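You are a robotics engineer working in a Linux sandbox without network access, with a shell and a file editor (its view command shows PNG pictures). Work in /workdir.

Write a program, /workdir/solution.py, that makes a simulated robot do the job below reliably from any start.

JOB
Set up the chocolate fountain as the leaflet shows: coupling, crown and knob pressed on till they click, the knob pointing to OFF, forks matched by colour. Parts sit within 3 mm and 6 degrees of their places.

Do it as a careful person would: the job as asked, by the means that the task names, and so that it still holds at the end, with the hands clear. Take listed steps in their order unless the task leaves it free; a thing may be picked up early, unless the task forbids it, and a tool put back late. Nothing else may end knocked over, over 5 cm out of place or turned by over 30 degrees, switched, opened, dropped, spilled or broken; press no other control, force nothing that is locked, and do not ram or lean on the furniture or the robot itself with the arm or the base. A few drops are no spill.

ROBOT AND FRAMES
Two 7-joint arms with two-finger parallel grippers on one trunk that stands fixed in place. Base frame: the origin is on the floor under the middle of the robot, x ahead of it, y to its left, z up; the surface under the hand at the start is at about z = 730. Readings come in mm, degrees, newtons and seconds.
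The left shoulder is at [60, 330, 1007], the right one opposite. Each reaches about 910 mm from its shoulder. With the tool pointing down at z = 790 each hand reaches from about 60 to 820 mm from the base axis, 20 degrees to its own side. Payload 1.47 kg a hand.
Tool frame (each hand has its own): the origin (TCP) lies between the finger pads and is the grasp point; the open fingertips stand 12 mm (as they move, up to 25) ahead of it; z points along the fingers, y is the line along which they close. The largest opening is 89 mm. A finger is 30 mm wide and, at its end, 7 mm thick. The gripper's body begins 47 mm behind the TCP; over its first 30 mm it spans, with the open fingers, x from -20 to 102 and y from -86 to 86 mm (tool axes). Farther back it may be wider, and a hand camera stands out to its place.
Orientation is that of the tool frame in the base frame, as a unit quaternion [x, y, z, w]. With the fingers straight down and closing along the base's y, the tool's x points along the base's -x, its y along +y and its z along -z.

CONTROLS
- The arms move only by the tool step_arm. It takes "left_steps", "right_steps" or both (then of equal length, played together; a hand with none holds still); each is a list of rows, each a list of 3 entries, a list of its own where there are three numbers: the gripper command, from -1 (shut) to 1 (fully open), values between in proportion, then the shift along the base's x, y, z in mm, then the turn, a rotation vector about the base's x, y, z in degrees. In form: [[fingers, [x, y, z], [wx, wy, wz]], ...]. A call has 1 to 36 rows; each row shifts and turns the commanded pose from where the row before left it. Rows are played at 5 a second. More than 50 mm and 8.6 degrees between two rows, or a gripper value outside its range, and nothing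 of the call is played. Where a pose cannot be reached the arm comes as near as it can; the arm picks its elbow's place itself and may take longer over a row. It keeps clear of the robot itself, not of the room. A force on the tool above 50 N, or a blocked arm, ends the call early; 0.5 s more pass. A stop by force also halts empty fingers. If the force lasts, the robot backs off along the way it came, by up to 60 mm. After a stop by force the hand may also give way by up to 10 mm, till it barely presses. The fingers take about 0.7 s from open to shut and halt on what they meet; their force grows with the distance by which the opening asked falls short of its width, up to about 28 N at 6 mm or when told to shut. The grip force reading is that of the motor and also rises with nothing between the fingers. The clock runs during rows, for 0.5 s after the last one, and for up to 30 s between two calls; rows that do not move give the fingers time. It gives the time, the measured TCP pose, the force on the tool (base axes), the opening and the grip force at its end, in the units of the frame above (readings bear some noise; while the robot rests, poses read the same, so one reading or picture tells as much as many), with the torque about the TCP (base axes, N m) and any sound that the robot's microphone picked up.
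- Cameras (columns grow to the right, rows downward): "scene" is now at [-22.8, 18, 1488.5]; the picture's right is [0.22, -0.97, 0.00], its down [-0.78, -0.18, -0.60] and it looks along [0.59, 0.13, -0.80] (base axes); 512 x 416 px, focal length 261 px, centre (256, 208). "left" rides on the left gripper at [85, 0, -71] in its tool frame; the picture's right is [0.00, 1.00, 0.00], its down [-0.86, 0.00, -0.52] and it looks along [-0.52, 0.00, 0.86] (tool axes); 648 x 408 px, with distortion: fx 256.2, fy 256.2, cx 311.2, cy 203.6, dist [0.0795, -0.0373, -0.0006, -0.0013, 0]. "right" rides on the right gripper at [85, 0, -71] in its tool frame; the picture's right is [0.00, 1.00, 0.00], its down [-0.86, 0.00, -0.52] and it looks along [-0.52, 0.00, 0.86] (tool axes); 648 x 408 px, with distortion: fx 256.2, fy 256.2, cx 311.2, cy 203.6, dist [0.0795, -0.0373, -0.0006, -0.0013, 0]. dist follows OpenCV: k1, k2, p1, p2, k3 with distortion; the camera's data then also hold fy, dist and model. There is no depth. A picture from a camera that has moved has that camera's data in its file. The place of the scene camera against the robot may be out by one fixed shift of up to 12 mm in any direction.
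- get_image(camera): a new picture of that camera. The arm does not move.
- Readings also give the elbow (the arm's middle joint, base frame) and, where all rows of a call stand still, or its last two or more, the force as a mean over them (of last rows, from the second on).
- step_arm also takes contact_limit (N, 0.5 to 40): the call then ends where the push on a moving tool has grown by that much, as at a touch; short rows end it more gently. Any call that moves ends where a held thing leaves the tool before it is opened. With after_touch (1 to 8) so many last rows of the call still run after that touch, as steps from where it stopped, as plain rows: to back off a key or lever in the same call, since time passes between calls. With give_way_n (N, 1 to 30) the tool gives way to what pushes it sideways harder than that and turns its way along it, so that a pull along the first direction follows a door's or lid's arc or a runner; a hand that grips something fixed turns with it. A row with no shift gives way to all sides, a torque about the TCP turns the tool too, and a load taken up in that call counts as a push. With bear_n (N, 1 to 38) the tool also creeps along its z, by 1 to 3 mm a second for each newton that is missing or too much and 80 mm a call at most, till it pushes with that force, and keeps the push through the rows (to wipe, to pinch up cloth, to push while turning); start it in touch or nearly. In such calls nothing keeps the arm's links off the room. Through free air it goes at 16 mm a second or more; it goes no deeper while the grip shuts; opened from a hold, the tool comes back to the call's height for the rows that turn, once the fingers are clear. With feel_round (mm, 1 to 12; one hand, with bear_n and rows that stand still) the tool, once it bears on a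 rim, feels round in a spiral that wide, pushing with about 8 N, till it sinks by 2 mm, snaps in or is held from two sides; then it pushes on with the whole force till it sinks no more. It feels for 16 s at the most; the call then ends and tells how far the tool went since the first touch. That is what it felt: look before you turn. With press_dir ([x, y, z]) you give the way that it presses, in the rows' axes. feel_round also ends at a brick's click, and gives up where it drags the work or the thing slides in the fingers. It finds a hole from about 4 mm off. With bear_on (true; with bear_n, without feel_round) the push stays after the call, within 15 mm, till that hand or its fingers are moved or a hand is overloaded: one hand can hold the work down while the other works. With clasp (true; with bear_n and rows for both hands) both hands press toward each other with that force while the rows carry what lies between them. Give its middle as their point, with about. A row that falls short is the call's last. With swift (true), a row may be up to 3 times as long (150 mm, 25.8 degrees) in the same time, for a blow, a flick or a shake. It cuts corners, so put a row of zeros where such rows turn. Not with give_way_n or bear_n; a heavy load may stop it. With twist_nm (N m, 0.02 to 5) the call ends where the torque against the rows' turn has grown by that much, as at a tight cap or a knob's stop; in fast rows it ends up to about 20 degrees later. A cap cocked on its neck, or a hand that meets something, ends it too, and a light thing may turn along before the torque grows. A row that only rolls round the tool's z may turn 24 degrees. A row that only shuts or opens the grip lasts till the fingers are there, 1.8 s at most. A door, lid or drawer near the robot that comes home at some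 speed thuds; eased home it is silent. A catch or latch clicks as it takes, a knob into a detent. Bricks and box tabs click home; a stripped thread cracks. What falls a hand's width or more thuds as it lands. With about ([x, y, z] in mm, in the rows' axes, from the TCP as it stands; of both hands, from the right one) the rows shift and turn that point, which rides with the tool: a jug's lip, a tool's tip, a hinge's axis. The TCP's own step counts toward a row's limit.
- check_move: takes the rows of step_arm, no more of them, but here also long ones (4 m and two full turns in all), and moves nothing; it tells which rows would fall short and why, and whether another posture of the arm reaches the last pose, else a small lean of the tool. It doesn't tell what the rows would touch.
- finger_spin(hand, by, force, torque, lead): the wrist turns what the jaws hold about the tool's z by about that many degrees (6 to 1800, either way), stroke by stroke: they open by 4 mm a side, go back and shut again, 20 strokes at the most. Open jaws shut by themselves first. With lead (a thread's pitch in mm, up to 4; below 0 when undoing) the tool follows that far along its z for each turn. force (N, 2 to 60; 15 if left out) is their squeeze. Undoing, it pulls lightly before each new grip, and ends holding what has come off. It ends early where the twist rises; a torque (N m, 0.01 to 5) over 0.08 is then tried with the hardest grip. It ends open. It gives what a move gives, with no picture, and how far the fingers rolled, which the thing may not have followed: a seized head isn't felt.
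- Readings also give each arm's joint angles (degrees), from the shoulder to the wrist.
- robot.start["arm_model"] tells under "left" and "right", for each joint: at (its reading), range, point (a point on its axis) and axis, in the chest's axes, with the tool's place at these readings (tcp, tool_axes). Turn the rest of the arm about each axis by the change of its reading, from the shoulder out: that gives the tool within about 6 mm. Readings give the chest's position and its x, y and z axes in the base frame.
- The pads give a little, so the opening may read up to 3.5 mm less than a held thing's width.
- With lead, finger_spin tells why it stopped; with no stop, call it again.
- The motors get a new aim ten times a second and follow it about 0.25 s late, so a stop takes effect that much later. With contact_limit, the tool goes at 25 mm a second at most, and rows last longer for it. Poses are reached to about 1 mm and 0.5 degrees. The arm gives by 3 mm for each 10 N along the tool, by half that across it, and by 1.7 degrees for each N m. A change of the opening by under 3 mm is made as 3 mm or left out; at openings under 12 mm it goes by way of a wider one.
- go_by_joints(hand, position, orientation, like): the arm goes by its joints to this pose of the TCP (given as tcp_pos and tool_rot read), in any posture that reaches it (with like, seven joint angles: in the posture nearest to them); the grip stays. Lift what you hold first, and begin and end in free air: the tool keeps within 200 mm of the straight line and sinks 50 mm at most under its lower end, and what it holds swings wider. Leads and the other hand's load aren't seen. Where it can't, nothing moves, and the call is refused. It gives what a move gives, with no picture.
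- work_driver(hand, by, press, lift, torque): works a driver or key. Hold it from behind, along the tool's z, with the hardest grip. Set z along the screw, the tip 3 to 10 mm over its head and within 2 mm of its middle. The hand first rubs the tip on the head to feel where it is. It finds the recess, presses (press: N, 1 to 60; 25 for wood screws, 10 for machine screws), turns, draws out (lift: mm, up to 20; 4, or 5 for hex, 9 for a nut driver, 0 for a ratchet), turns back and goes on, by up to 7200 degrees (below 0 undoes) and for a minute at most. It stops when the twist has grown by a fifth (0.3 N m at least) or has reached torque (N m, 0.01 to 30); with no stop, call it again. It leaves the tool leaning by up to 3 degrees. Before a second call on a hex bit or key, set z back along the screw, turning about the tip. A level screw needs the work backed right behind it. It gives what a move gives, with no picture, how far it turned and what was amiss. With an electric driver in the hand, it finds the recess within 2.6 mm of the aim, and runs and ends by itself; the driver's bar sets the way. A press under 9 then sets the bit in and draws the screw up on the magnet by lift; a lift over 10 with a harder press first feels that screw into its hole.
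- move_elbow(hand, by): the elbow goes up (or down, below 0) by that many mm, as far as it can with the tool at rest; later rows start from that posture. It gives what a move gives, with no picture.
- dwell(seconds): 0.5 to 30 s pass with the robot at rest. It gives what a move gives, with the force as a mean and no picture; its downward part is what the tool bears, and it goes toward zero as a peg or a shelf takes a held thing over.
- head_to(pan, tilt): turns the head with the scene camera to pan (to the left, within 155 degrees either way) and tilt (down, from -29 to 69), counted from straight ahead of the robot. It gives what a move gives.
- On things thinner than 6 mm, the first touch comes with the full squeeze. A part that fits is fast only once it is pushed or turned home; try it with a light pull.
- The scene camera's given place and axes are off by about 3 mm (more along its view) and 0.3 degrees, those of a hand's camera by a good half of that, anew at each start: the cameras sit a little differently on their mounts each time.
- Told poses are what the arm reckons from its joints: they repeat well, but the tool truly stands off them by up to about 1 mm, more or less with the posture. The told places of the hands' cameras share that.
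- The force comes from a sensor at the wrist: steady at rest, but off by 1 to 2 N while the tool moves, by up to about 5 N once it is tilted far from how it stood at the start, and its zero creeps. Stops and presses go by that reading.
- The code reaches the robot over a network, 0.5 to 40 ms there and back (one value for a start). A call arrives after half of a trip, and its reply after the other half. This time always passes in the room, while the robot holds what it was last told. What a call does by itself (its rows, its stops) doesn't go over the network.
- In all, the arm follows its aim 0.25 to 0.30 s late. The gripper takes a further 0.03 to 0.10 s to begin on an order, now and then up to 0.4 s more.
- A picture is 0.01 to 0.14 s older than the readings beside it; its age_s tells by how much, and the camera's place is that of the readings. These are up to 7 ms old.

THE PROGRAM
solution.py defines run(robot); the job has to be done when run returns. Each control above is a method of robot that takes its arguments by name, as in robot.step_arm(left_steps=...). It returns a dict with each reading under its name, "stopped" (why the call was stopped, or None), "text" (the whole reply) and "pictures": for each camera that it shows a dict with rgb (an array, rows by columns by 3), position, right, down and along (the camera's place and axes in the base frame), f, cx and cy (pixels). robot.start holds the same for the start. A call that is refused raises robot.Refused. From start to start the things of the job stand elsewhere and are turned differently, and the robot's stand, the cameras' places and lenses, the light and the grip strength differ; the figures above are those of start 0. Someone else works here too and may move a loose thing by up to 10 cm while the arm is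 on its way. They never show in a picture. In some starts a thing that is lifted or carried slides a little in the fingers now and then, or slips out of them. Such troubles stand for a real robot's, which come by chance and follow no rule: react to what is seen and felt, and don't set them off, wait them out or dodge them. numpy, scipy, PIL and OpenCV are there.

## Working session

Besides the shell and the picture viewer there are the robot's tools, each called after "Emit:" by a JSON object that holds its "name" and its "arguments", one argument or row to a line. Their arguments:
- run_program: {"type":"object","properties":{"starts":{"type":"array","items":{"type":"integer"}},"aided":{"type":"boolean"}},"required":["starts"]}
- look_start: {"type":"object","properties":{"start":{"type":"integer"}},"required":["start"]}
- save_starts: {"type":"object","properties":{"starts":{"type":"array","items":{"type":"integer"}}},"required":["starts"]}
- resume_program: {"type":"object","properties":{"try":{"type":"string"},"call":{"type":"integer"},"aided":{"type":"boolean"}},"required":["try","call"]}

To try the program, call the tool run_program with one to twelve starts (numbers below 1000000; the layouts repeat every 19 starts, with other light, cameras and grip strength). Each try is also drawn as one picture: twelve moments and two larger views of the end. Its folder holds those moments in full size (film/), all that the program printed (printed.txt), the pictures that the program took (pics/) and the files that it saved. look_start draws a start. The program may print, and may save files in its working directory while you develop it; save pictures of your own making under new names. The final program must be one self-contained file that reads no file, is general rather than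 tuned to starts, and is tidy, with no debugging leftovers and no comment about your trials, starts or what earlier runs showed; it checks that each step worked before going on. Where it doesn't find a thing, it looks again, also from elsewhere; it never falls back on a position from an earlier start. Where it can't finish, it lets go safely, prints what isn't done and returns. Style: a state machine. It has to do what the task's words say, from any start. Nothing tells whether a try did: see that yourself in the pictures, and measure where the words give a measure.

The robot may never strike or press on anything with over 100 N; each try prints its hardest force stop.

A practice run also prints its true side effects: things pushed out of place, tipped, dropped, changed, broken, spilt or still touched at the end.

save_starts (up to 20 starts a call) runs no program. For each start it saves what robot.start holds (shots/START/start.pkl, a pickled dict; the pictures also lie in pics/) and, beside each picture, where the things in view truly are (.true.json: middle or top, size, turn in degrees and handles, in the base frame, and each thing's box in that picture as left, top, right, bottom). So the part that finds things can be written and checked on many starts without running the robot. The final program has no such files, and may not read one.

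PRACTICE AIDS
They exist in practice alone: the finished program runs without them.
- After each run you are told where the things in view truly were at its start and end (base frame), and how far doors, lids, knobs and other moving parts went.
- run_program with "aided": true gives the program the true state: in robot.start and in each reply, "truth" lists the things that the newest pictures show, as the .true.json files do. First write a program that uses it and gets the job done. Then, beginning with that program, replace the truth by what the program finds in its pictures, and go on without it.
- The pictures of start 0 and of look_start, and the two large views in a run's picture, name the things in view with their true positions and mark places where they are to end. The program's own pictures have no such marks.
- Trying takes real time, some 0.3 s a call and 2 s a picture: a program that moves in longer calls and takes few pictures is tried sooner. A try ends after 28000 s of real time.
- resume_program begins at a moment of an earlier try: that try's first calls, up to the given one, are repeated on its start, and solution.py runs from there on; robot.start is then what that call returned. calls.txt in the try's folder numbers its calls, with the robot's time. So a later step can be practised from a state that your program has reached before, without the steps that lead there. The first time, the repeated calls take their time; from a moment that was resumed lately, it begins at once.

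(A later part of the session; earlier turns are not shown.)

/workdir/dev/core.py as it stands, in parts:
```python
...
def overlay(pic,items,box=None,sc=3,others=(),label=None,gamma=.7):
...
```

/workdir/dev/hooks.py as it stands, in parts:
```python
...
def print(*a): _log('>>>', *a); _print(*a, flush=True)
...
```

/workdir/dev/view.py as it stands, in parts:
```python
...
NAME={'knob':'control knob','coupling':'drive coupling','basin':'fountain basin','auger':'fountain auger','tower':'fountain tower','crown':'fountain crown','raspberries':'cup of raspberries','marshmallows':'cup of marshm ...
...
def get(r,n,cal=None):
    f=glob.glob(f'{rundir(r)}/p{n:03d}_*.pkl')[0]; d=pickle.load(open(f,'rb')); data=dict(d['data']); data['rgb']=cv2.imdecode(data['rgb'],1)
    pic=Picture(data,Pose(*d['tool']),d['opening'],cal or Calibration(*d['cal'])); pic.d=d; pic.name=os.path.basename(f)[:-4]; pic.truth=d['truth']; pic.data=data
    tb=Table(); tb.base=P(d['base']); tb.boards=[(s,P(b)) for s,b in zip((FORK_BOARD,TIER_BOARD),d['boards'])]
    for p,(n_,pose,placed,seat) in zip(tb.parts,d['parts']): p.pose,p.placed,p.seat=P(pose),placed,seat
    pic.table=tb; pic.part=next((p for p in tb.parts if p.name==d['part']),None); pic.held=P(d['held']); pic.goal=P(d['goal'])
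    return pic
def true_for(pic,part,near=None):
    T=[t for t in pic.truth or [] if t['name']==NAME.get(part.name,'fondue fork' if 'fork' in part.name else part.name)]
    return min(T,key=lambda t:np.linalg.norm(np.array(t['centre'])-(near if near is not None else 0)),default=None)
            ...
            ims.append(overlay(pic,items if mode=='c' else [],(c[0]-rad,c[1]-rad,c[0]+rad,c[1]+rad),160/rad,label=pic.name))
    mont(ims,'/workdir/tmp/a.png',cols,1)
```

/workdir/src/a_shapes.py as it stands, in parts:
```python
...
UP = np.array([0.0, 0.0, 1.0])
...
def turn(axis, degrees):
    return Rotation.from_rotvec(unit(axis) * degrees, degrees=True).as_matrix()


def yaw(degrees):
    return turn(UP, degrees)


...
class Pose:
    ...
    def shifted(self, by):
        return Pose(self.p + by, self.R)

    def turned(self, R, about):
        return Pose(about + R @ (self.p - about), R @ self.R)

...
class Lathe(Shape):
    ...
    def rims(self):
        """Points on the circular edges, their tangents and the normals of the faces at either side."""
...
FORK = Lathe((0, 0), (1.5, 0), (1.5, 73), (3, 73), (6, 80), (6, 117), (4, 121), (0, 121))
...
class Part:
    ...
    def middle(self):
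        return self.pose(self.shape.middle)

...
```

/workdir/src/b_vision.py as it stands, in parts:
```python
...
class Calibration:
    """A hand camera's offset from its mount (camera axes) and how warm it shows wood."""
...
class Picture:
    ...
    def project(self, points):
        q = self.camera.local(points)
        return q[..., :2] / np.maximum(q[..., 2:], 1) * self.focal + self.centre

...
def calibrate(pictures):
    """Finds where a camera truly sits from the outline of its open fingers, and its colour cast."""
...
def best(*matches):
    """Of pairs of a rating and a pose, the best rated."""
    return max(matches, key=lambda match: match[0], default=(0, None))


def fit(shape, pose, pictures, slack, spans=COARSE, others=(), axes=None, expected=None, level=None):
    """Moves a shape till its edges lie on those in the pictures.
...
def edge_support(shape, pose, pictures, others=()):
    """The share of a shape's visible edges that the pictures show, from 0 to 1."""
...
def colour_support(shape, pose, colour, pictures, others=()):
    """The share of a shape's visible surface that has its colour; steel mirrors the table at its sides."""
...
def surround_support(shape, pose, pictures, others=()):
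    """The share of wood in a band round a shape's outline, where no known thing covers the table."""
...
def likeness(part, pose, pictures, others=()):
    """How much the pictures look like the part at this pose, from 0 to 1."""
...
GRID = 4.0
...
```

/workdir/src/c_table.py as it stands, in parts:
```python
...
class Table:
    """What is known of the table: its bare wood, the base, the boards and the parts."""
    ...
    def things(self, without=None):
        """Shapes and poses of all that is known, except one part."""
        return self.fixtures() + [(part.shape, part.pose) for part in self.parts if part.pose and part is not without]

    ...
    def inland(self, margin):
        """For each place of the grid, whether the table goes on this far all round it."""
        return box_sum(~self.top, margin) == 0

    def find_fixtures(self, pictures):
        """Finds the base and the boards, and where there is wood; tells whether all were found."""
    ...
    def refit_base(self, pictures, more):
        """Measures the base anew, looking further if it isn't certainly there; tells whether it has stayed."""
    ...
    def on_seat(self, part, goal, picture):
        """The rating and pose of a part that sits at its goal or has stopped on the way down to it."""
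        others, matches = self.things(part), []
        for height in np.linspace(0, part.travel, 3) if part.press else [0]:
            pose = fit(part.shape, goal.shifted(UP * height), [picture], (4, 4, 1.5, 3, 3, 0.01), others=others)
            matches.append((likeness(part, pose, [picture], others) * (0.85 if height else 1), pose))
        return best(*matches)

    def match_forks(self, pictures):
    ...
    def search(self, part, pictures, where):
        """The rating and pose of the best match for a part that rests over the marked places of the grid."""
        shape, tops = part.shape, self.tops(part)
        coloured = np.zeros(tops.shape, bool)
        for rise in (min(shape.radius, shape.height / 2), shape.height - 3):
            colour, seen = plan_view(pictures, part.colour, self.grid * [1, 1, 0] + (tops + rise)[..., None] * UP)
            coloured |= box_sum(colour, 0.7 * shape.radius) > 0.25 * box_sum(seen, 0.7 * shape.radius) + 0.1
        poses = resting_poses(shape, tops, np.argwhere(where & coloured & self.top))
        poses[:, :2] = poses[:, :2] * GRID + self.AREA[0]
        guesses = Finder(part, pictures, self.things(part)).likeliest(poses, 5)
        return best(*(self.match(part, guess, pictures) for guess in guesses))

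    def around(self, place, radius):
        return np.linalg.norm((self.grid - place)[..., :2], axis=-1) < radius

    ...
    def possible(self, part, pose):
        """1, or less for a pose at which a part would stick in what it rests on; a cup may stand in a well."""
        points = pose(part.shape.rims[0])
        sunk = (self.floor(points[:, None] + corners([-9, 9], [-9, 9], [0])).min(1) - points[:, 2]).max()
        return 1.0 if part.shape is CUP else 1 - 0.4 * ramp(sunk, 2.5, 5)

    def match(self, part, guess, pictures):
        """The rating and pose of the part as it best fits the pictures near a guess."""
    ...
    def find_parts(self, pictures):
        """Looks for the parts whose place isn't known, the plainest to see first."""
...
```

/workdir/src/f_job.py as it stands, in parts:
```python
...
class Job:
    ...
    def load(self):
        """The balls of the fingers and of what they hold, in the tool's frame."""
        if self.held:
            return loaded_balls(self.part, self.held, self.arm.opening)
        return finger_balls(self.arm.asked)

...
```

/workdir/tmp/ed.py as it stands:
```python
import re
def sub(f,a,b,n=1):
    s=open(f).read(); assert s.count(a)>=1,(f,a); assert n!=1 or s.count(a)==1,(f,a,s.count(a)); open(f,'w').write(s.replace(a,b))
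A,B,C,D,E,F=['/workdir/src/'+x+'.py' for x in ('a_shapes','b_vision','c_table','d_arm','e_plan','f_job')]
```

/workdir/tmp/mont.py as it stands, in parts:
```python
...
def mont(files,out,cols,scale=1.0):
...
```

```bash
cd /workdir && ls runs/025_start218/film | head -20; ls runs/025_start218/*.png; cat dev/tfake.py
```

```text
00_0s.png
01_26s.png
02_80s.png
03_109s.png
04_140s.png
05_176s.png
06_239s.png
07_297s.png
08_372s.png
09_467s.png
10_578s.png
11_700s.png
runs/025_start218/film.png
# runs the whole job on the kinematic stand-in, with the vision replaced by the layout
import core
from fake import *
def layout(k,rng=None):
    T=json.load(open(f'/workdir/shots/{k}/pics/000_scene.true.json'))['things']; by=lambda n:[t for t in T if t['name']==n]
    tb=Table(); b=by('fountain base')[0]; R=yaw(b['yaw']+90); tb.base=Pose(np.r_[b['centre'][:2],TABLE]+R@[22.5,0,0],R)
    au=np.array(by('fountain auger')[0]['centre']); F=sorted(by('fondue fork'),key=lambda t:t['centre'][1]); dy=np.mean([f['centre'][1] for f in F]) if len(F)==4 else au[1]+710
    tb.boards=[(FORK_BOARD,Pose([au[0],dy,TABLE])),(TIER_BOARD,Pose([au[0],au[1]+95,TABLE]))]
    tb.top[:]=(tb.grid[...,0]>au[0]-190)&(tb.grid[...,1]>au[1]-260)&(tb.grid[...,1]<dy+300)&(tb.grid[...,0]<au[0]+400)
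    for p in tb.parts:
        if p.shape is FORK:
            j=['green','red','blue','yellow'].index(p.colour); p.pose=Pose([au[0]+130,dy-84+56*j,740],pitch(2)); p.seat=(*dict(red=TUBES[0],yellow=TUBES[1],green=TUBES[2],blue=TUBES[3])[p.colour],20); continue
        t=by(NAME.get(p.name,p.name)); 
        if not t: t=[dict(centre=[au[0]-150,au[1]-100,740],tilt=0,yaw=0)]; print('(no',p.name,')')
        t=t[0]; c=np.array(t['centre'],float); az=rng.uniform(0,360) if rng else t['yaw']
        if t['tilt']>60: R=yaw(az)@pitch(min(p.shape.lying_tilts,key=lambda a:abs(a-t['tilt'])))
        elif t['tilt']>3:
            n=min(tb.boards,key=lambda b:np.linalg.norm(b[1].p-c)); d=(c-n[1].p)[:2]/n[0].members[0][0].half[:2]; d=np.sign(d)*(np.abs(d)==np.abs(d).max()); R=yaw(heading(d))@pitch(t['tilt'])@yaw(az)
        else: R=yaw(az)
        p.pose=p.shape.resting(c,R,TABLE if 3<t['tilt']<=60 else tb.floor(c[None])[0])
    return tb
def shuffle(tb,rng):
    for p in tb.parts:
        if p.shape is FORK or p.name in('auger',) or 3<p.pose.tilt<60: continue
        for _ in range(20):
            c=p.pose(p.shape.middle)+yaw(rng.uniform(0,360))[0]*rng.uniform(30,100); rs=p.shape.reach if p.pose.tilt>60 else p.shape.radius
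            fl=tb.floor(c+corners([-rs,rs],[-rs,rs],[0])); i,j=((c[:2]-tb.AREA[0])/GRID).astype(int)
            if np.ptp(fl) or fl[0]>745 or not tb.top[i-8,j]: continue
            P=p.shape.resting(c,yaw(rng.uniform(0,360))@p.pose.R,fl[0]); pts=P(p.shape.rims[0])+UP*2
            if min(s.distance(q.local(pts)).min() for s,q in tb.obstacles(p) if s not in(TIER_BOARD,FORK_BOARD))>12 and c[0]<tb.boards[0][1].p[0]+110-rs or c[1]<tb.boards[1][1].p[1]-150 and p.name=='tower': p.pose=P; break
class FJ(Job):
    def survey(s):
        s.use(None)
        for arm in s.arms: arm.grip(OPEN); arm.rise(1070); arm.swing_home([arm.home],[])
        for p in s.table.parts: p.pose=p.pose or s.true[p.name]
        s.table.doubtful=False
        return State.FIND
    def search(s): s.part.pose=s.true[s.part.name]; return State.FIND
    def take(s):
        s.rb.width=0; g=Arm.grip
        def grip(a,o): s.rb.width=s.plan.grasp.width-1 if o==0 else 0; g(a,o)
        Arm.grip=grip; s.log+=[f'{s.part.name[:3]}:{s.plan.arm.side[0]}{s.plan.cost:.0f}'+('' if s.goal else '*')+('ASIDE' if s.aside else 'PARK' if s.part.host else '')]*int(s.plan.cost>7 or s.aside or bool(s.part.host))
        try: return super().take()
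        finally: Arm.grip=g
    def let_go(s):
        s.rb.width=0; super().let_go(); s.true[s.part.name]=s.part.pose
class Pic:
    def __init__(s,tool): s.tool=tool
G=core.__dict__
def stub():
    Arm.look=lambda a:Pic(a.pose)
    G['fit']=lambda shape,pose,*a,**k:pose; G['likeness']=lambda *a:.7; G['in_fingers']=lambda sh,pose,pic:pose; G['along_mark']=lambda sh,pose,pics:pose
    Table.recognise=lambda t,part,pics:(.7,part.pose); Table.refit_base=lambda *a:True; Table.on_seat=lambda t,part,goal,pic:(.7,goal)
def play(k,seed=0,change=None):
    rb=Fake(k); job=FJ(rb); job.rb=rb; job.table=layout(k,np.random.default_rng(seed) if seed else None); job.log=[]
    job.begin(job.table.parts[0])
    if change: change(job)
    elif seed: shuffle(job.table,np.random.default_rng(seed+100*k))
    job.true={p.name:p.pose for p in job.table.parts}; G['print']=lambda *a:job.log.append('<'+' '.join(a)+'>')
    low=[99,'']
    def watch(h,P,q):
        th=job.table.obstacles(job.part); j=rb.ch[h].forward(q[None])[0][0]; fa=(j[3]+np.linspace(0,1,5)[:,None]*(j[5]-j[3]))[None]
        r=min(clearance(*placed_balls([P],BODY),th)[0],clearance(fa,np.full((1,5),60.),th)[0])
        if r<low[0]: low[:]=r,job.part and job.part.name
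    rb.watch=watch; t0=time.time(); job.run(); del G['print']
    print(k,seed,f'{rb.t:.0f}s sw{rb.swings} short{rb.short} gap{low[0]:.0f}@{low[1]} real{time.time()-t0:.0f}',' '.join(job.log).replace('<The fountain is set up.>','OK'),flush=True)
if __name__=='__main__':
    stub()
    for a in sys.argv[1:]: play(*map(int,a.split(':')))
```

```bash
cd /workdir && grep -n -E "small tier" runs/025_start35/log.txt | cut -c1-420 | head -50; sed -n 265,300p runs/015_start16/log.txt | cut -c1-200; cat dev/core.py; cat dev/t1.py
```

```text
6:   knob [ 329 -124  749] t0; coupling [278 -33 740] t92; basin [464 442 760] t0; auger [ 451 -240  796] t0; tower [ 536 -307  792] t0; large tier [536 -89 753] t0; middle tier [402 -79 753] t0; small tier [240 670 756] t123; crown [ 438 -164  749] t0; raspberries [367 624 749] t0; marshmallows [289 436 757] t26; green fork [581 388 801] t3; blue fork [581 500 802] t3; yellow fork [581 555 801] t2; red fork [581 444
134:   middle tier [402 -79 753] t0; small tier [240 668 756] t123; crown [ 438 -165  749] t0; raspberries [367 624 749] t0; marshmallows [289 436 757] t26; green fork [580 387 801] t3; blue fork [581 501 801] t4; yellow fork [581 555 801] t2; red fork [581 444 801] t3
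153:FIND small tier [#276 p73 505s real 1106s]
154:   search small tier 0.09 [238.2 665.4 753.9] t130.5 err[-115.8  957.4    3.9] tt11 2s
155:   search small tier 0.17 [237.8 584.9 757. ] t121.0 err[-116.2  876.9    7. ] tt11 2s
156:   recognise small tier 0.17 [237.8 584.9 757. ] t121.0 err[-116.2  876.9    7. ] tt11 3s
157:FIND small tier [#288 p77 524s real 1139s]
158:   search small tier 0.10 [236.8 590.6 756.2] t123.8 err[-117.2  882.6    6.2] tt11 2s
159:   search small tier 0.00 [267.  431.6 769. ] t113.7 err[-87.  723.6  19. ] tt11 1s
160:   recognise small tier 0.12 [238.1 583.7 757. ] t121.6 err[-115.9  875.7    7. ] tt11 3s
161:>>> small tier: it isn't where it was
162:SURVEY small tier [#297 p81 542s real 1168s]
164:   small tier [239 682 756] t123; crown [ 438 -165  749] t0; raspberries [367 624 749] t0; marshmallows [289 436 757] t26; green fork [581 387 801] t3; blue fork [581 500 802] t3; yellow fork [581 555 801] t2; red fork [581 444 802] t3
165:FIND small tier [#331 p93 584s real 1252s]
166:   search small tier 0.10 [238.2 655.6 753.9] t131.0 err[-115.8  947.6    3.9] tt11 2s
167:   search small tier 0.20 [237.6 609.2 757.2] t120.3 err[-116.4  901.2    7.2] tt11 1s
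168:   recognise small tier 0.20 [237.6 609.2 757.2] t120.3 err[-116.4  901.2    7.2] tt11 3s
169:FIND small tier [#339 p97 607s real 1284s]
170:   search small tier 0.09 [240.6 625.8 757.8] t119.3 err[-113.4  917.8    7.8] tt11 2s
171:   search small tier 0.21 [237.6 526.9 757.1] t120.4 err[-116.4  818.9    7.1] tt11 2s
172:   recognise small tier 0.21 [237.6 526.9 757.1] t120.4 err[-116.4  818.9    7.1] tt11 4s
173:FIND small tier [#349 p101 620s real 1308s]
174:   search small tier 0.15 [238.7 504.4 756.5] t122.6 err[-115.3  796.4    6.5] tt11 2s
175:   search small tier 0.23 [238.5 650.  757.1] t120.7 err[-115.5  942.     7.1] tt11 2s
176:   recognise small tier 0.23 [238.5 650.  757.1] t120.7 err[-115.5  942.     7.1] tt11 4s
177:FIND small tier [#361 p105 648s real 1346s]
178:   search small tier 0.10 [235.5 650.3 754.4] t125.4 err[-118.5  942.3    4.4] tt11 2s
179:   search small tier 0.14 [237.  526.4 754.2] t126.4 err[-117.   818.4    4.2] tt11 1s
180:   recognise small tier 0.14 [237.  526.4 754.2] t126.4 err[-117.   818.4    4.2] tt11 3s
181:>>> small tier: it isn't where it was
182:SEARCH small tier [#372 p109 674s real 1384s]
183:   search small tier 0.11 [234.1 477.9 768.8] t56.9 err[-119.9  769.9   18.8] tt11 1s
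185:SURVEY small tier [#382 p113 689s real 1408s]
187:   small tier [ 355 -291  750] t11; crown [ 439 -164  749] t0; raspberries [367 624 749] t0; marshmallows [289 436 757] t26; green fork [581 388 801] t2; blue fork [581 500 802] t3; yellow fork [581 555 801] t2; red fork [581 443 801] t3
188:FIND small tier [#416 p125 733s real 1497s]
189:   search small tier 0.48 [ 354.3 -292.6  749.9] t11.0 err[ 0.3 -0.6 -0.1] tt11 2s
190:   recognise small tier 0.48 [ 354.3 -292.6  749.9] t11.0 err[ 0.3 -0.6 -0.1] tt11 3s
192:PICK small tier [#426 p129 763s real 1533s]
196:CARRY small tier [#433 p130 774s real 1549s]
199:SEAT small tier [#438 p132 784s real 1576s]
203:CHECK small tier [#443 p132 796s real 1616s]
   INJECTED DROP of marshmallows at [343.3 258.9 768.3]
>>> marshmallows: injected drop
SEARCH marshmallows [#467 p112 935s real 1972s]
   search marshmallows 0.57 [377.4 265.1 756.7] t79.9 err[-2.6 -0.9 -0.3] tt80 3s
   [377.4 265.1 756.7] t79.9 err[-2.6 -0.9 -0.3] tt80
FIND marshmallows [#475 p116 942s real 1991s]
   search marshmallows 0.54 [376.7 265.7 757.2] t80.2 err[-3.3 -0.3  0.2] tt80 2s
   recognise marshmallows 0.54 [376.8 265.6 757.2] t80.2 err[-3.2 -0.4  0.2] tt80 3s
   [376.8 265.6 757.2] t80.2 err[-3.2 -0.4  0.2] tt80 plan left c7.2 lean70 az3>4 short0.0
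PICK marshmallows [#486 p120 961s real 2021s]
>>> marshmallows: the left arm can't get there
FIND marshmallows [#489 p120 974s real 2035s]
   search marshmallows 0.54 [377.4 266.1 755.4] t81.0 err[-2.6  0.1 -1.6] tt80 2s
   recognise marshmallows 0.54 [377.5 266.  755.4] t80.9 err[-2.5  0.  -1.6] tt80 2s
   [377.5 266.  755.4] t80.9 err[-2.5  0.  -1.6] tt80 plan right c11.1 lean80 az9>-26 short0.0
PICK marshmallows [#503 p124 1004s real 2078s]
    check_move every row is in reach
   #511 1027s step r {'contact_limit': 6} p[397.8 267.1 774. ] F[-0.6 -1.  -1.2] o66.8 j[39, 64, 40, 61, -38, 67, 68] 
   [377.  264.1 755.3] t80.0 err[-3.  -1.9 -1.7] tt80 open 54.8 held [-21.4   0.   18.9] [56.5 -0.2 -9.8]
CARRY marshmallows [#513 p125 1030s real 2108s]
   aim held [-21.4   0.2  18.3] [56.5 -0.1 -9.8] [400.3  75.  788.2] t0.5 err[-0.7 -0.  -2.8] tt1 base[517.9 157.6 731.4] -4.2 err[-1.5 -0.7]
   aim held [-21.4   0.2  18. ] [56.5  0.  -9.6] [448.8  49.1 781.4] t0.5 err[-0.2  0.1 -2.6] tt1 base[517.  157.6 732.6] -4.1 err[-2.4 -0.8]
SEAT marshmallows [#519 p127 1039s real 2127s]
   #521 1044s step r {'contact_limit': 4.0} p[435.   56.  782.5] F[-1.1 -1.6 -0.8] o54.8 j[60, 49, 13, 105, -87, 92, 154] ['stopped in row 13 (right hand): TOUCH']
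   left -1.7
CHECK marshmallows [#523 p127 1046s real 2140s]
>>> marshmallows: the right arm can't get there
FIND marshmallows [#527 p127 1053s real 2149s]
   REFUSED go_by_joints it found no way there; nothing moved
   search marshmallows 0.29 [445.5  55.4 773. ] t174.8 err[-2.5  5.4 13. ] tt0 1s
   recognise marshmallows 0.61 [448.5  51.  755.5] t0.9 err[ 0.5  1.  -4.5] tt0 1s
   [448.5  51.  755.5] t0.9 err[ 0.5  1.  -4.5] tt0 plan left c1.3 lean30 az-5>-4 short0.0
PICK marshmallows [#536 p129 1072s real 2177s]
    check_move every row is in reach
   #543 1082s step l {'contact_limit': 6} p[448.1  51.8 784.6] F[ 2.9 -0.1 -2.5] o66.4 j[50, 26, 6, 126, 106, -27, -62] 
   [448.5  50.9 757. ] t0.5 err[ 0.5  0.9 -3. ] tt0 open 54.8 held [-13.3   0.   24.3] [ 28.7   0.2 -49.6]
# loads the source modules into one namespace, plus dev helpers
import os,pickle,sys,glob,json,time
_d=os.path.dirname(os.path.abspath(__file__))
for _f in sorted(glob.glob(_d+'/../src/*.py')): exec(compile(open(_f).read(),_f,'exec'))
sys.path.insert(0,_d+'/../tmp'); from mont import mont
np.set_printoptions(suppress=True,precision=2,linewidth=170)
def load(f,cal=None):
    p=pickle.load(open(f,'rb')); h=p['cam']; r=p['read']
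    pic=Picture(p,Pose(r[h+'_tcp_pos'],Rotation.from_quat(r[h+'_tool_rot']).as_matrix()),r[h+'_opening'],cal or Calibration())
    pic.truth=p.get('truth'); pic.name=f; pic.hand=h; pic.read=r
    return pic
def survey_dir(s): return f'{_d}/../runs/00{6 if s<12 else 7}_start{s}'
def overlay(pic,items,box=None,sc=3,others=(),label=None,gamma=.7):
    uvs=[pic.outline(s,p,others)[1] for s,p in items]; uv=np.vstack(uvs) if uvs else np.zeros((0,2))
    if box is None:
        c=pic.project(items[0][1](items[0][0].middle)); r=items[0][0].reach*256/np.linalg.norm(pic.eye-items[0][1].p)*1.25+6
        box=(c[0]-r,c[1]-r,c[0]+r,c[1]+r); sc=sc*100/r/2
    x0,y0,x1,y1=box
    M=np.array([[sc,0,-x0*sc],[0,sc,-y0*sc]],float)
    im=cv2.warpAffine(pic.rgb[:,:,::-1],M,(int(round((x1-x0)*sc)),int(round((y1-y0)*sc))),flags=cv2.INTER_CUBIC)
    im=np.ascontiguousarray((255*(np.clip(im,0,255)/255.)**gamma).astype(np.uint8))
    for k,uv in enumerate(uvs):
      for u in uv: cv2.circle(im,(int((u[0]-x0)*sc*8),int((u[1]-y0)*sc*8)),7,[(255,0,255),(0,255,0),(255,255,0)][k%3],-1,cv2.LINE_AA,3)
    if label: cv2.putText(im,label,(3,14),0,.45,(0,255,255),1)
    return im
from view import *
rng=np.random.default_rng(int(sys.argv[1]))
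for r,n in eval(sys.argv[2]):
    pics=[get(r,k) for k in range(n,n+12)]; nxt=get(r,n+12)
    if n==1:
        for p in pics: p.calibration=None
        pics=[get(r,k,Calibration(*next(get(r,m).d['cal'] for m in range(13,90) if get(r,m).d['side']==get(r,k).d['side']))) for k in range(1,13)]
    for trial in range(3):
        t=get(r,n+12).table; b0=t.base; B0=[p for _,p in t.boards]; P0={p.name:p.pose for p in t.parts}
        jog=lambda P,by:P.turned(yaw(rng.uniform(-by,by)),P.p).shifted(yaw(rng.uniform(0,360))[0]*rng.uniform(10,100))
        if trial:
            t.base=jog(b0,4); t.boards=[(s,jog(p,4)) for s,p in t.boards]
            for p in t.parts:
                if p.placed: p.pose=t.base@b0.inverse()@p.pose
        t0=time.time(); t.review(pics,None)
        print(r,trial,f'{time.time()-t0:.0f}s base',(t.base.p-b0.p).round(1),'boards',[(p.p-q.p)[:2].round() for (_,p),q in zip(t.boards,B0)],'forgot',[p.name for p in t.parts if P0[p.name] and not p.pose],'max shift',max(np.linalg.norm(p.middle-P0[p.name](p.shape.middle)) for p in t.parts if p.pose and P0[p.name]).round(1),flush=True)
```

```bash
cd /workdir/dev && cat > t2.py <<'EOF'
from view import *
r='025_35'
def survey(r,n):
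    if n==1: return [get(r,k,Calibration(*next(get(r,m).d['cal'] for m in range(13,90) if get(r,m).d['side']==get(r,k).d['side']))) for k in range(1,13)]
    return [get(r,k) for k in range(n,n+12)]
pics=survey(r,1); t=get(r,13).table
t2=Table(); t2.find_fixtures(pics); t.top=t2.top
part=next(p for p in t.parts if p.name=='small tier'); ghost=part.pose
print(t.match(part,ghost,pics)[0], ghost.tilt)
true=get(r,126).part.pose
print(t.match(part,true,pics)[0], true.tilt)
ims=[]
for pose in (ghost,true):
    ps=sorted(pics,key=lambda p:np.linalg.norm(p.eye-pose.p))[:4]
    for p in ps:
        print(p.name,round(edge_support(part.shape,pose,[p]),2),round(colour_support(part.shape,pose,'steel',[p]),2),round(surround_support(part.shape,pose,[p]),2))
        c=p.project(pose(part.shape.middle)); ims.append(overlay(p,[(part.shape,pose)],(c[0]-50,c[1]-50,c[0]+50,c[1]+50),3,label=p.name))
mont(ims,'/workdir/tmp/a.png',4,1)
xs=np.flatnonzero(t.top[:,int((670+750)/4)]); print('top x from',150+4*xs.min())
cv2.imwrite('/workdir/tmp/b.png',cv2.resize((t.top*255).astype(np.uint8)[::-1,::-1],None,fx=2,fy=2))
EOF
OMP_NUM_THREADS=1 timeout 550 python3 t2.py
```

```text
0.27777664954192827 122.81181941385432
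0.446637032346544 11.00039972576958
p001_knob_survey 0.15 0.74 0.48
p002_knob_survey 0.61 0.81 0.85
p006_knob_survey 0.16 0.79 0.5
p003_knob_survey 0.0 0.0 0.75
p007_knob_survey 0.4 0.64 0.94
p008_knob_survey 0.62 0.68 0.94
p012_knob_survey 0.59 0.68 0.94
p011_knob_survey 0.59 0.38 0.89
top x from 238
```

View /workdir/tmp/a.png

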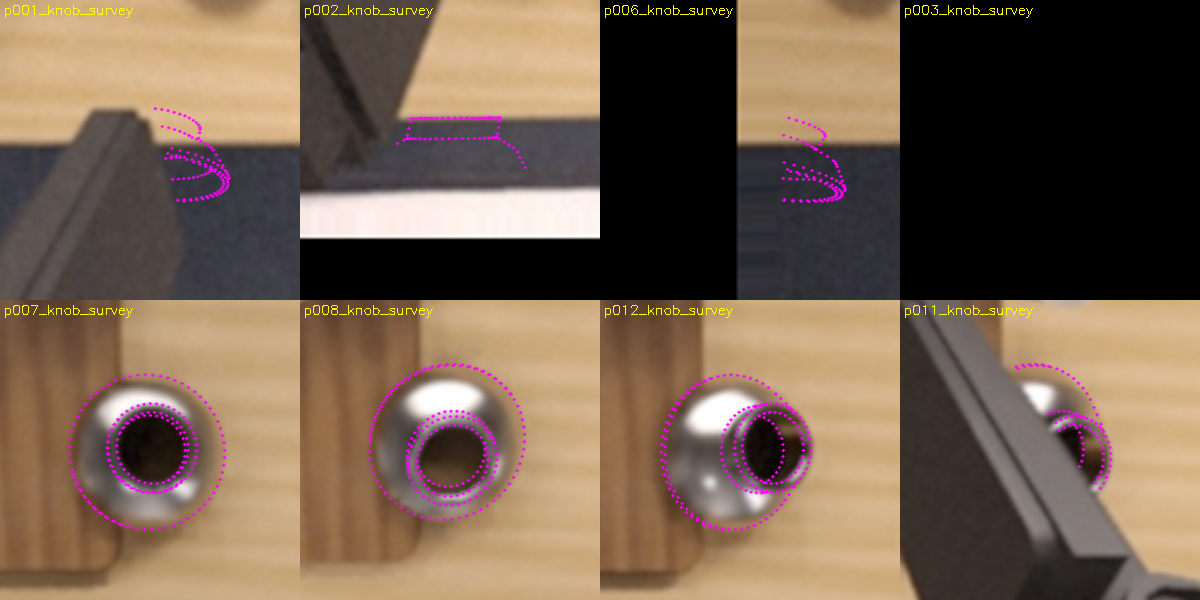

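```bash
cd /workdir && grep -n -A32 "^CARRY blue" runs/025_start217/log.txt | cut -c1-230 | head -60; echo; for f in runs/016_start*/log.txt runs/024_start*/log.txt runs/025_start*/log.txt; do echo -n "$(basename $(dirname $f)): "; grep -A2 "^CHECK .* fork" $f | grep on_seat | awk '{printf "%s(%s) ", $2, $NF}'; echo; done
```

```text
253:CARRY blue fork [#485 p129 850s real 1721s]
254-   BASE MOVED [-28.9   1.7  -0.2] base[553.6 116.9 731.2] -6.2 err[1.2 0.3]
255-   aim held [-19.1  -0.3  38.8] [ 29.8   0.4 -49. ] [550.6 -13.4 888.8] t0.8 err[-0.4 -0.4  0.8] tt0 base[553.3 117.2 731.5] -6.2 err[0.9 0.6]
256-SEAT blue fork [#491 p131 862s real 1747s]
257-   #493 871s step l {'contact_limit': 4.0} p[547.2 -12.4 869.4] F[-0.7 -0.6 -1.1] o12.2 j[28, 18, 7, 121, -48, 17, 64] 
258-   #494 874s step l {'contact_limit': 4.0} p[547.  -12.5 854.3] F[ 0.1 -0.2 -0.2] o12.2 j[29, 20, 5, 121, -52, 15, 68] ['stopped in row 11 (left hand): TOUCH']
259-   left -0.5
260-CHECK blue fork [#496 p131 876s real 1781s]
261-   on_seat 0.28 off[-3.5 -1.3  0. ] t4.0
262-   on_seat 0.26 off[ 1.1  2.1 -0. ] t1.0
263->>> blue fork: it doesn't sit at its place
264-SEARCH blue fork [#505 p133 889s real 1798s]
265-   search blue fork 0.60 [549.2 -15.3 811.7] t3.3 err[ 1.2 -0.3  0.7] tt3 2s
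266-   [549.2 -15.3 811.7] t3.3 err[ 1.2 -0.3  0.7] tt3
267-FIND blue fork [#513 p137 897s real 1813s]
268-SURVEY blue fork [#513 p137 897s real 1813s]
269-   base[553.3 118.1 729.9] -6.2 err[1.  1.5] [array([502.3, 422.3]), array([ 501. , -194.4])] [Calibration(shift=array([2.5, 0.3, 0.3]), warmth=np.float32(0.6761529)), Calibration(shift=array([-1. ,  0.6,  4. ]), warmth=np.flo
270-   blue fork [549 -15 812] t3; yellow fork [629 506 802] t3; red fork [630 394 801] t3
271-FIND blue fork [#547 p149 941s real 1885s]
272-   search blue fork 0.54 [550.8 -14.8 812.3] t5.1 err[2.8 0.2 1.3] tt3 1s
273-   recognise blue fork 0.56 [550.  -15.  810.8] t4.2 err[ 2.   0.  -0.2] tt3 2s
274-   [550.  -15.  810.8] t4.2 err[ 2.   0.  -0.2] tt3 plan left c0.4 lean30 az-34>-38 short0.0
275-PICK blue fork [#551 p151 953s real 1900s]
276-    check_move every row is in reach
277-   #560 972s step l {'contact_limit': 6} p[542.4 -12.7 854.8] F[ 0.8  0.  -0.1] o24.5 j[58, 20, -20, 128, 13, 0, -4] 
278-   [549.4 -15.4 811. ] t4.0 err[ 1.4 -0.4 -0. ] tt3 open 12.2 held [-17.5   0.   40.7] [ 28.6   0.1 -49.6]
279:CARRY blue fork [#562 p152 975s real 1940s]
280-   aim held [-17.8  -0.   40.5] [ 29.2   0.1 -49.3] [526.2   6.9 887.8] t0.5 err[ 1.2 -1.1  0.8] tt1 base[553.7 116.9 731.3] -6.2 err[1.3 0.3]
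281-   aim held [-18.5   0.   40.1] [ 30.    0.1 -48.8] [551.8 -13.4 888.2] t0.9 err[-0.2 -0.4  0.2] tt1 base[553.7 116.8 731.2] -6.1 err[1.4 0.2]
282-SEAT blue fork [#566 p154 978s real 1949s]
283-   #568 987s step l {'contact_limit': 4.0} p[547.4 -10.5 869.8] F[ 0.9 -0.2 -0.2] o12.2 j[54, 18, -16, 125, 33, 7, -30] 
284-   #569 990s step l {'contact_limit': 4.0} p[547.6 -10.9 854.9] F[0.6 0.  0.3] o12.2 j[51, 20, -12, 125, 36, 5, -32] ['stopped in row 12 (left hand): TOUCH']
285-   left -0.6
286-CHECK blue fork [#571 p154 992s real 1985s]
287-   on_seat 0.63 off[-3.1 -1.2  0.2] t3.2
288-   goal [551.5 -12.7 811.8] t0.1 err[3.5 0.3 1.8] tt4 clicked False State.FIND []
289-FIND yellow fork [#573 p155 993s real 1989s]
290-   search yellow fork 0.66 [629.5 506.2 800.7] t3.8 err[ 1.5  1.2 -0.3] tt3 1s
291-   recognise yellow fork 0.66 [629.5 506.2 800.7] t3.8 err[ 1.5  1.2 -0.3] tt3 1s
292-   [629.5 506.2 800.7] t3.8 err[ 1.5  1.2 -0.3] tt3 plan left c0.5 lean30 az2>-19 short0.0
293-PICK yellow fork [#580 p157 1004s real 2010s]
294-    check_move every row is in reach
295-   #585 1011s step l {'contact_limit': 6} p[624.  505.4 849.5] F[ 0.5 -0.5  0. ] o23.5 j[97, -43, -118, 120, -79, 18, 37] 
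296-   [629.6 505.7 801. ] t4.3 err[ 1.6  0.7 -0. ] tt3 open 12.2 held [-23.2   0.   43.3] [ 29.1   0.4 -49.4]
297-CARRY yellow fork [#587 p158 1015s real 2029s]
298-   aim held [-23.   -0.   43.4] [ 29.1   0.2 -49.4] [585.1 217.6 888.7] t0.4 err[ 1.1 -0.4  0.7] tt1 base[553.7 117.8 730.8] -6.1 err[1.3 1.2]
299-   aim held [-23.7  -0.1  43. ] [ 29.8   0.2 -48.9] [613.1 208.  888.8] t0.8 err[0.1 0.  0.8] tt1 base[553.3 117.5 730.7] -6.1 err[0.9 0.9]
300-SEAT yellow fork [#593 p160 1023s real 2047s]
301-   #595 1032s step l {'contact_limit': 4.0} p[611.4 208.3 875. ] F[ 0.9 -0.2 -0.2] o12.2 j[124, -31, -115, 126, -67, 19, 41] 
302-   #596 1035s step l {'contact_limit': 4.0} p[610.8 208.5 860.1] F[ 0.3 -0.4  0.8] o12.2 j[127, -32, -118, 126, -71, 17, 44] ['stopped in row 12 (left hand): TOUCH']
303-   left -0.2
304-CHECK yellow fork [#598 p160 1037s real 2074s]
305-   on_seat 0.73 off[ 1.1 -1.9  0.2] t2.2
306-   goal [613.6 207.9 810.9] t0.1 err[ 0.6  2.9 -0.1] tt2 clicked False State.FIND []
307-FIND red fork [#601 p161 1040s real 2082s]
308-   search red fork 0.62 [629.9 394.  800.8] t4.3 err[1.9 1.  0.8] tt3 1s
309-   recognise red fork 0.63 [629.9 394.  800.8] t4.3 err[1.9 1.  0.8] tt3 1s
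310-   [629.9 394.  800.8] t4.3 err[1.9 1.  0.8] tt3 plan left c0.4 lean30 az2>-3 short0.0
311-PICK red fork [#605 p163 1045s real 2092s]

016_start20: 0.42(t0.5) 0.58(t2.4) 0.47(t5.1) 0.39(t2.3) 
016_start21: 0.41(t3.6) 0.57(t3.0) 0.60(t1.6) 0.49(t1.7) 
016_start22: 0.57(t2.3) 0.49(t5.1) 0.54(t2.9) 0.52(t0.4) 
016_start23: 0.47(t3.1) 0.45(t1.2) 0.58(t1.7) 0.39(t1.6) 
016_start24: 0.37(t1.2) 0.38(t2.0) 0.32(t3.1) 0.54(t3.4) 
016_start25: 0.60(t3.8) 0.36(t4.7) 0.42(t0.8) 0.59(t1.3) 
016_start26: 0.57(t0.8) 0.62(t2.5) 0.57(t2.6) 0.50(t1.4) 
024_start27: 0.41(t3.5) 0.43(t1.9) 0.62(t1.6) 0.50(t1.2) 
024_start28: 0.53(t3.0) 0.47(t3.5) 0.51(t0.9) 0.36(t1.3) 0.60(t2.9) 
024_start29: 0.40(t5.6) 0.50(t2.0) 0.54(t2.7) 0.14(t3.5) 0.55(t5.3) 
024_start31: 0.60(t1.2) 0.60(t1.0) 0.51(t2.9) 0.56(t2.3) 
024_start33: 0.38(t5.2) 0.47(t1.4) 0.56(t2.2) 0.56(t3.2) 
024_start35: 
024_start36: 0.52(t1.6) 0.49(t2.7) 0.54(t2.9) 0.41(t3.3) 
025_start216: 0.53(t3.0) 0.57(t2.1) 0.34(t1.7) 0.44(t3.9) 
025_start217: 0.60(t2.7) 0.28(t4.0) 0.26(t1.0) 0.63(t3.2) 0.73(t2.2) 0.59(t1.4) 
025_start218: 
025_start35: 0.47(t2.2) 0.42(t3.4) 0.47(t1.9) 0.41(t4.4) 
```

```bash
cd /workdir/tmp && cp -r ../src src_v9 && python3 - <<'EOF'
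from ed import *
sub(C,'''        """The rating and pose of a part that sits at its goal or has stopped on the way down to it."""
        others, matches = self.things(part), []
        for height in np.linspace(0, part.travel, 3) if part.press else [0]:
            pose = fit(part.shape, goal.shifted(UP * height), [picture], (4, 4, 1.5, 3, 3, 0.01), others=others)
            matches.append((likeness(part, pose, [picture], others) * (0.85 if height else 1), pose))
        return best(*matches)
''','''        """The rating and pose of a part that sits at its goal, leans in its tube or has stopped on the way down."""
        others, guesses, matches = self.things(part), [(1.0, goal)], []
        if part.press:
            guesses += [(0.85, goal.shifted(UP * part.travel * share)) for share in (0.5, 1)]
        if part.shape is FORK:
            guesses += [(1.0, goal.turned(turn(yaw(a)[0], 3.5), goal.p + 20 * UP)) for a in range(0, 360, 60)]
        for bonus, guess in guesses:
            pose = fit(part.shape, guess, [picture], (4, 4, 1.5, 3, 3, 0.01), others=others)
            matches.append((bonus * likeness(part, pose, [picture], others), pose))
        return best(*matches)
''')
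sub(C,'''np.argwhere(where & coloured & self.top))''','''np.argwhere(where & coloured & self.inland(12)))''')
sub(C,'''        """1, or less for a pose at which a part would stick in what it rests on; a cup may stand in a well."""
        points = pose(part.shape.rims[0])
''','''        """1, or less for a pose at the table's very edge or sunk into what is under it; a cup may stand in a well."""
        if not self.inland(12)[self.around(pose(part.shape.middle), GRID)].any():
            return 0.5
        points = pose(part.shape.rims[0])
''')
EOF
cd ../dev && cat > t1.py <<'EOF'
from view import *
for f in sorted(glob.glob('/workdir/runs/02[45]_start*/p*fo*_check.pkl')+glob.glob('/workdir/runs/02[45]_start*/p*_greenf_check.pkl')+glob.glob('/workdir/runs/02[45]_start*/p*_yellow_check.pkl')):
    pic=get(os.path.dirname(f),int(os.path.basename(f)[1:4])); t=pic.table; part=pic.part
    if not pic.goal: continue
    t.refit_base([pic],[(part.shape,t.base@pic.goal)]); goal=t.base@pic.goal
    r,pose=t.on_seat(part,goal,pic)
    p0=fit(part.shape,goal,[pic],(4,4,1.5,3,3,.01),others=t.things(part)); r0=likeness(part,p0,[pic],t.things(part))
    tr=true_for(pic,part,goal(FORK.middle))
    print(f[14:26],pic.name[:11],f'{r0:.2f}>{r:.2f} t{p0.tilt:.1f}>{pose.tilt:.1f} off{np.linalg.norm((pose(FORK.middle)-goal(FORK.middle))[:2]):.1f}',tr and tr['tilt'])
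EOF
OMP_NUM_THREADS=1 timeout 550 python3 t1.py
```

```text
024_start27/ p089_greenf 0.41>0.46 t3.5>3.9 off2.2 None
024_start27/ p095_bluefo 0.43>0.43 t1.9>1.9 off0.6 None
024_start27/ p101_yellow 0.62>0.63 t1.6>1.7 off2.0 None
024_start27/ p107_redfor 0.50>0.50 t1.2>1.2 off1.2 None
024_start28/ p087_greenf 0.53>0.54 t3.0>3.5 off1.7 None
024_start28/ p093_bluefo 0.47>0.47 t3.5>3.5 off1.4 None
024_start28/ p099_yellow 0.51>0.51 t0.9>0.9 off6.1 None
024_start28/ p100_yellow 0.36>0.55 t1.3>4.2 off2.6 None
024_start28/ p106_redfor 0.60>0.63 t2.9>3.6 off1.6 None
024_start29/ p104_greenf 0.40>0.45 t5.6>1.4 off6.8 None
024_start29/ p110_bluefo 0.50>0.50 t2.0>2.4 off2.9 None
024_start29/ p116_yellow 0.54>0.56 t2.7>3.0 off2.8 None
024_start29/ p122_redfor 0.14>0.54 t3.5>3.6 off2.8 None
024_start29/ p123_redfor 0.55>0.56 t5.3>4.4 off2.7 None
024_start31/ p102_greenf 0.60>0.60 t1.2>0.9 off1.2 None
024_start31/ p108_bluefo 0.60>0.60 t1.0>1.0 off1.4 None
024_start31/ p114_yellow 0.51>0.53 t2.9>3.2 off1.0 None
024_start31/ p120_redfor 0.56>0.57 t2.3>2.7 off2.3 None
024_start33/ p093_greenf 0.38>0.54 t5.2>4.5 off2.0 None
024_start33/ p099_bluefo 0.47>0.47 t1.4>1.4 off1.9 None
024_start33/ p105_yellow 0.56>0.56 t2.2>2.2 off2.4 None
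024_start33/ p111_redfor 0.56>0.57 t3.2>3.3 off2.7 None
024_start36/ p093_greenf 0.52>0.52 t1.6>1.6 off2.5 None
024_start36/ p099_bluefo 0.49>0.49 t2.7>2.7 off3.2 None
024_start36/ p105_yellow 0.54>0.57 t2.9>3.4 off2.1 None
024_start36/ p111_redfor 0.41>0.41 t3.3>2.3 off4.5 None
025_start216 p141_greenf 0.53>0.53 t3.0>3.0 off2.0 2
025_start216 p147_bluefo 0.57>0.57 t2.1>2.3 off3.1 2
025_start216 p165_yellow 0.34>0.50 t1.7>5.2 off1.1 3
025_start216 p171_redfor 0.44>0.51 t3.9>3.4 off2.4 3
025_start217 p126_greenf 0.60>0.60 t2.7>3.0 off1.3 2
025_start217 p132_bluefo 0.28>0.59 t4.0>2.6 off3.6 3
025_start217 p133_bluefo 0.26>0.62 t1.0>4.4 off2.0 3
025_start217 p155_bluefo 0.63>0.63 t3.2>3.6 off3.1 4
025_start217 p161_yellow 0.73>0.73 t2.2>2.5 off2.2 2
025_start217 p167_redfor 0.59>0.59 t1.4>1.4 off1.4 0
025_start35/ p184_greenf 0.47>0.50 t2.2>2.5 off2.2 0
025_start35/ p190_bluefo 0.42>0.42 t3.4>3.4 off0.4 2
025_start35/ p196_yellow 0.47>0.47 t1.9>1.9 off0.9 0
025_start35/ p202_redfor 0.41>0.41 t4.4>4.4 off4.9 1
```

```bash
cd /workdir/dev && cat > tsurvey.py <<'EOF'
from view import *
def survey(r):
    cal={}
    for m in range(13,150):
        try: d=get(r,m).d
        except IndexError: break
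        cal.setdefault(d['side'],Calibration(*d['cal']))
        if len(cal)==2: break
    raw=[get(r,k) for k in range(1,13)]
    for s in ('left','right'):
        if s not in cal: cal[s]=calibrate([p for p in raw if p.d['side']==s])
    return [get(r,k,cal[raw[k-1].d['side']]) for k in range(1,13)]
for r in sys.argv[1:]:
    pics=survey(r); t=Table(); t0=time.time(); assert t.find_fixtures(pics); t.find_parts(pics)
    k=int(r.split('_')[1])%19; T=layout=json.load(open(f'/workdir/shots/{k}/pics/000_scene.true.json'))['things']; out=[]
    for p in t.parts:
        c=[x for x in T if x['name']==NAME.get(p.name,'fondue fork' if 'fork' in p.name else p.name)]
        if not p.pose: out.append(p.name+' NONE'); continue
        e=min((np.linalg.norm(p.middle-x['centre']) for x in c),default=-1)
        if e>8 or e<0: out.append(f'{p.name} {e:.0f} {p.middle.round()} t{p.pose.tilt:.0f} r{t.match(p,p.pose,pics)[0]:.2f}')
    print(r,f'{time.time()-t0:.0f}s',out,flush=True)
EOF
export OMP_NUM_THREADS=1; (timeout 560 python3 tsurvey.py 025_35 024_35 024_27 024_28 024_29 > ../tmp/s1.txt 2>&1 &) ; timeout 560 python3 tsurvey.py 024_31 024_33 024_36 025_216 025_217 > ../tmp/s2.txt 2>&1; sleep 5; cat ../tmp/s1.txt ../tmp/s2.txt
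```

```text
025_35 115s []
024_35 113s []
024_27 113s []
024_28 96s []
024_29 97s []
024_31 114s []
024_33 95s []
024_36 122s []
025_216 112s ['red fork 55 [681. 346. 801.] t3 r0.52']
025_217 110s []
```

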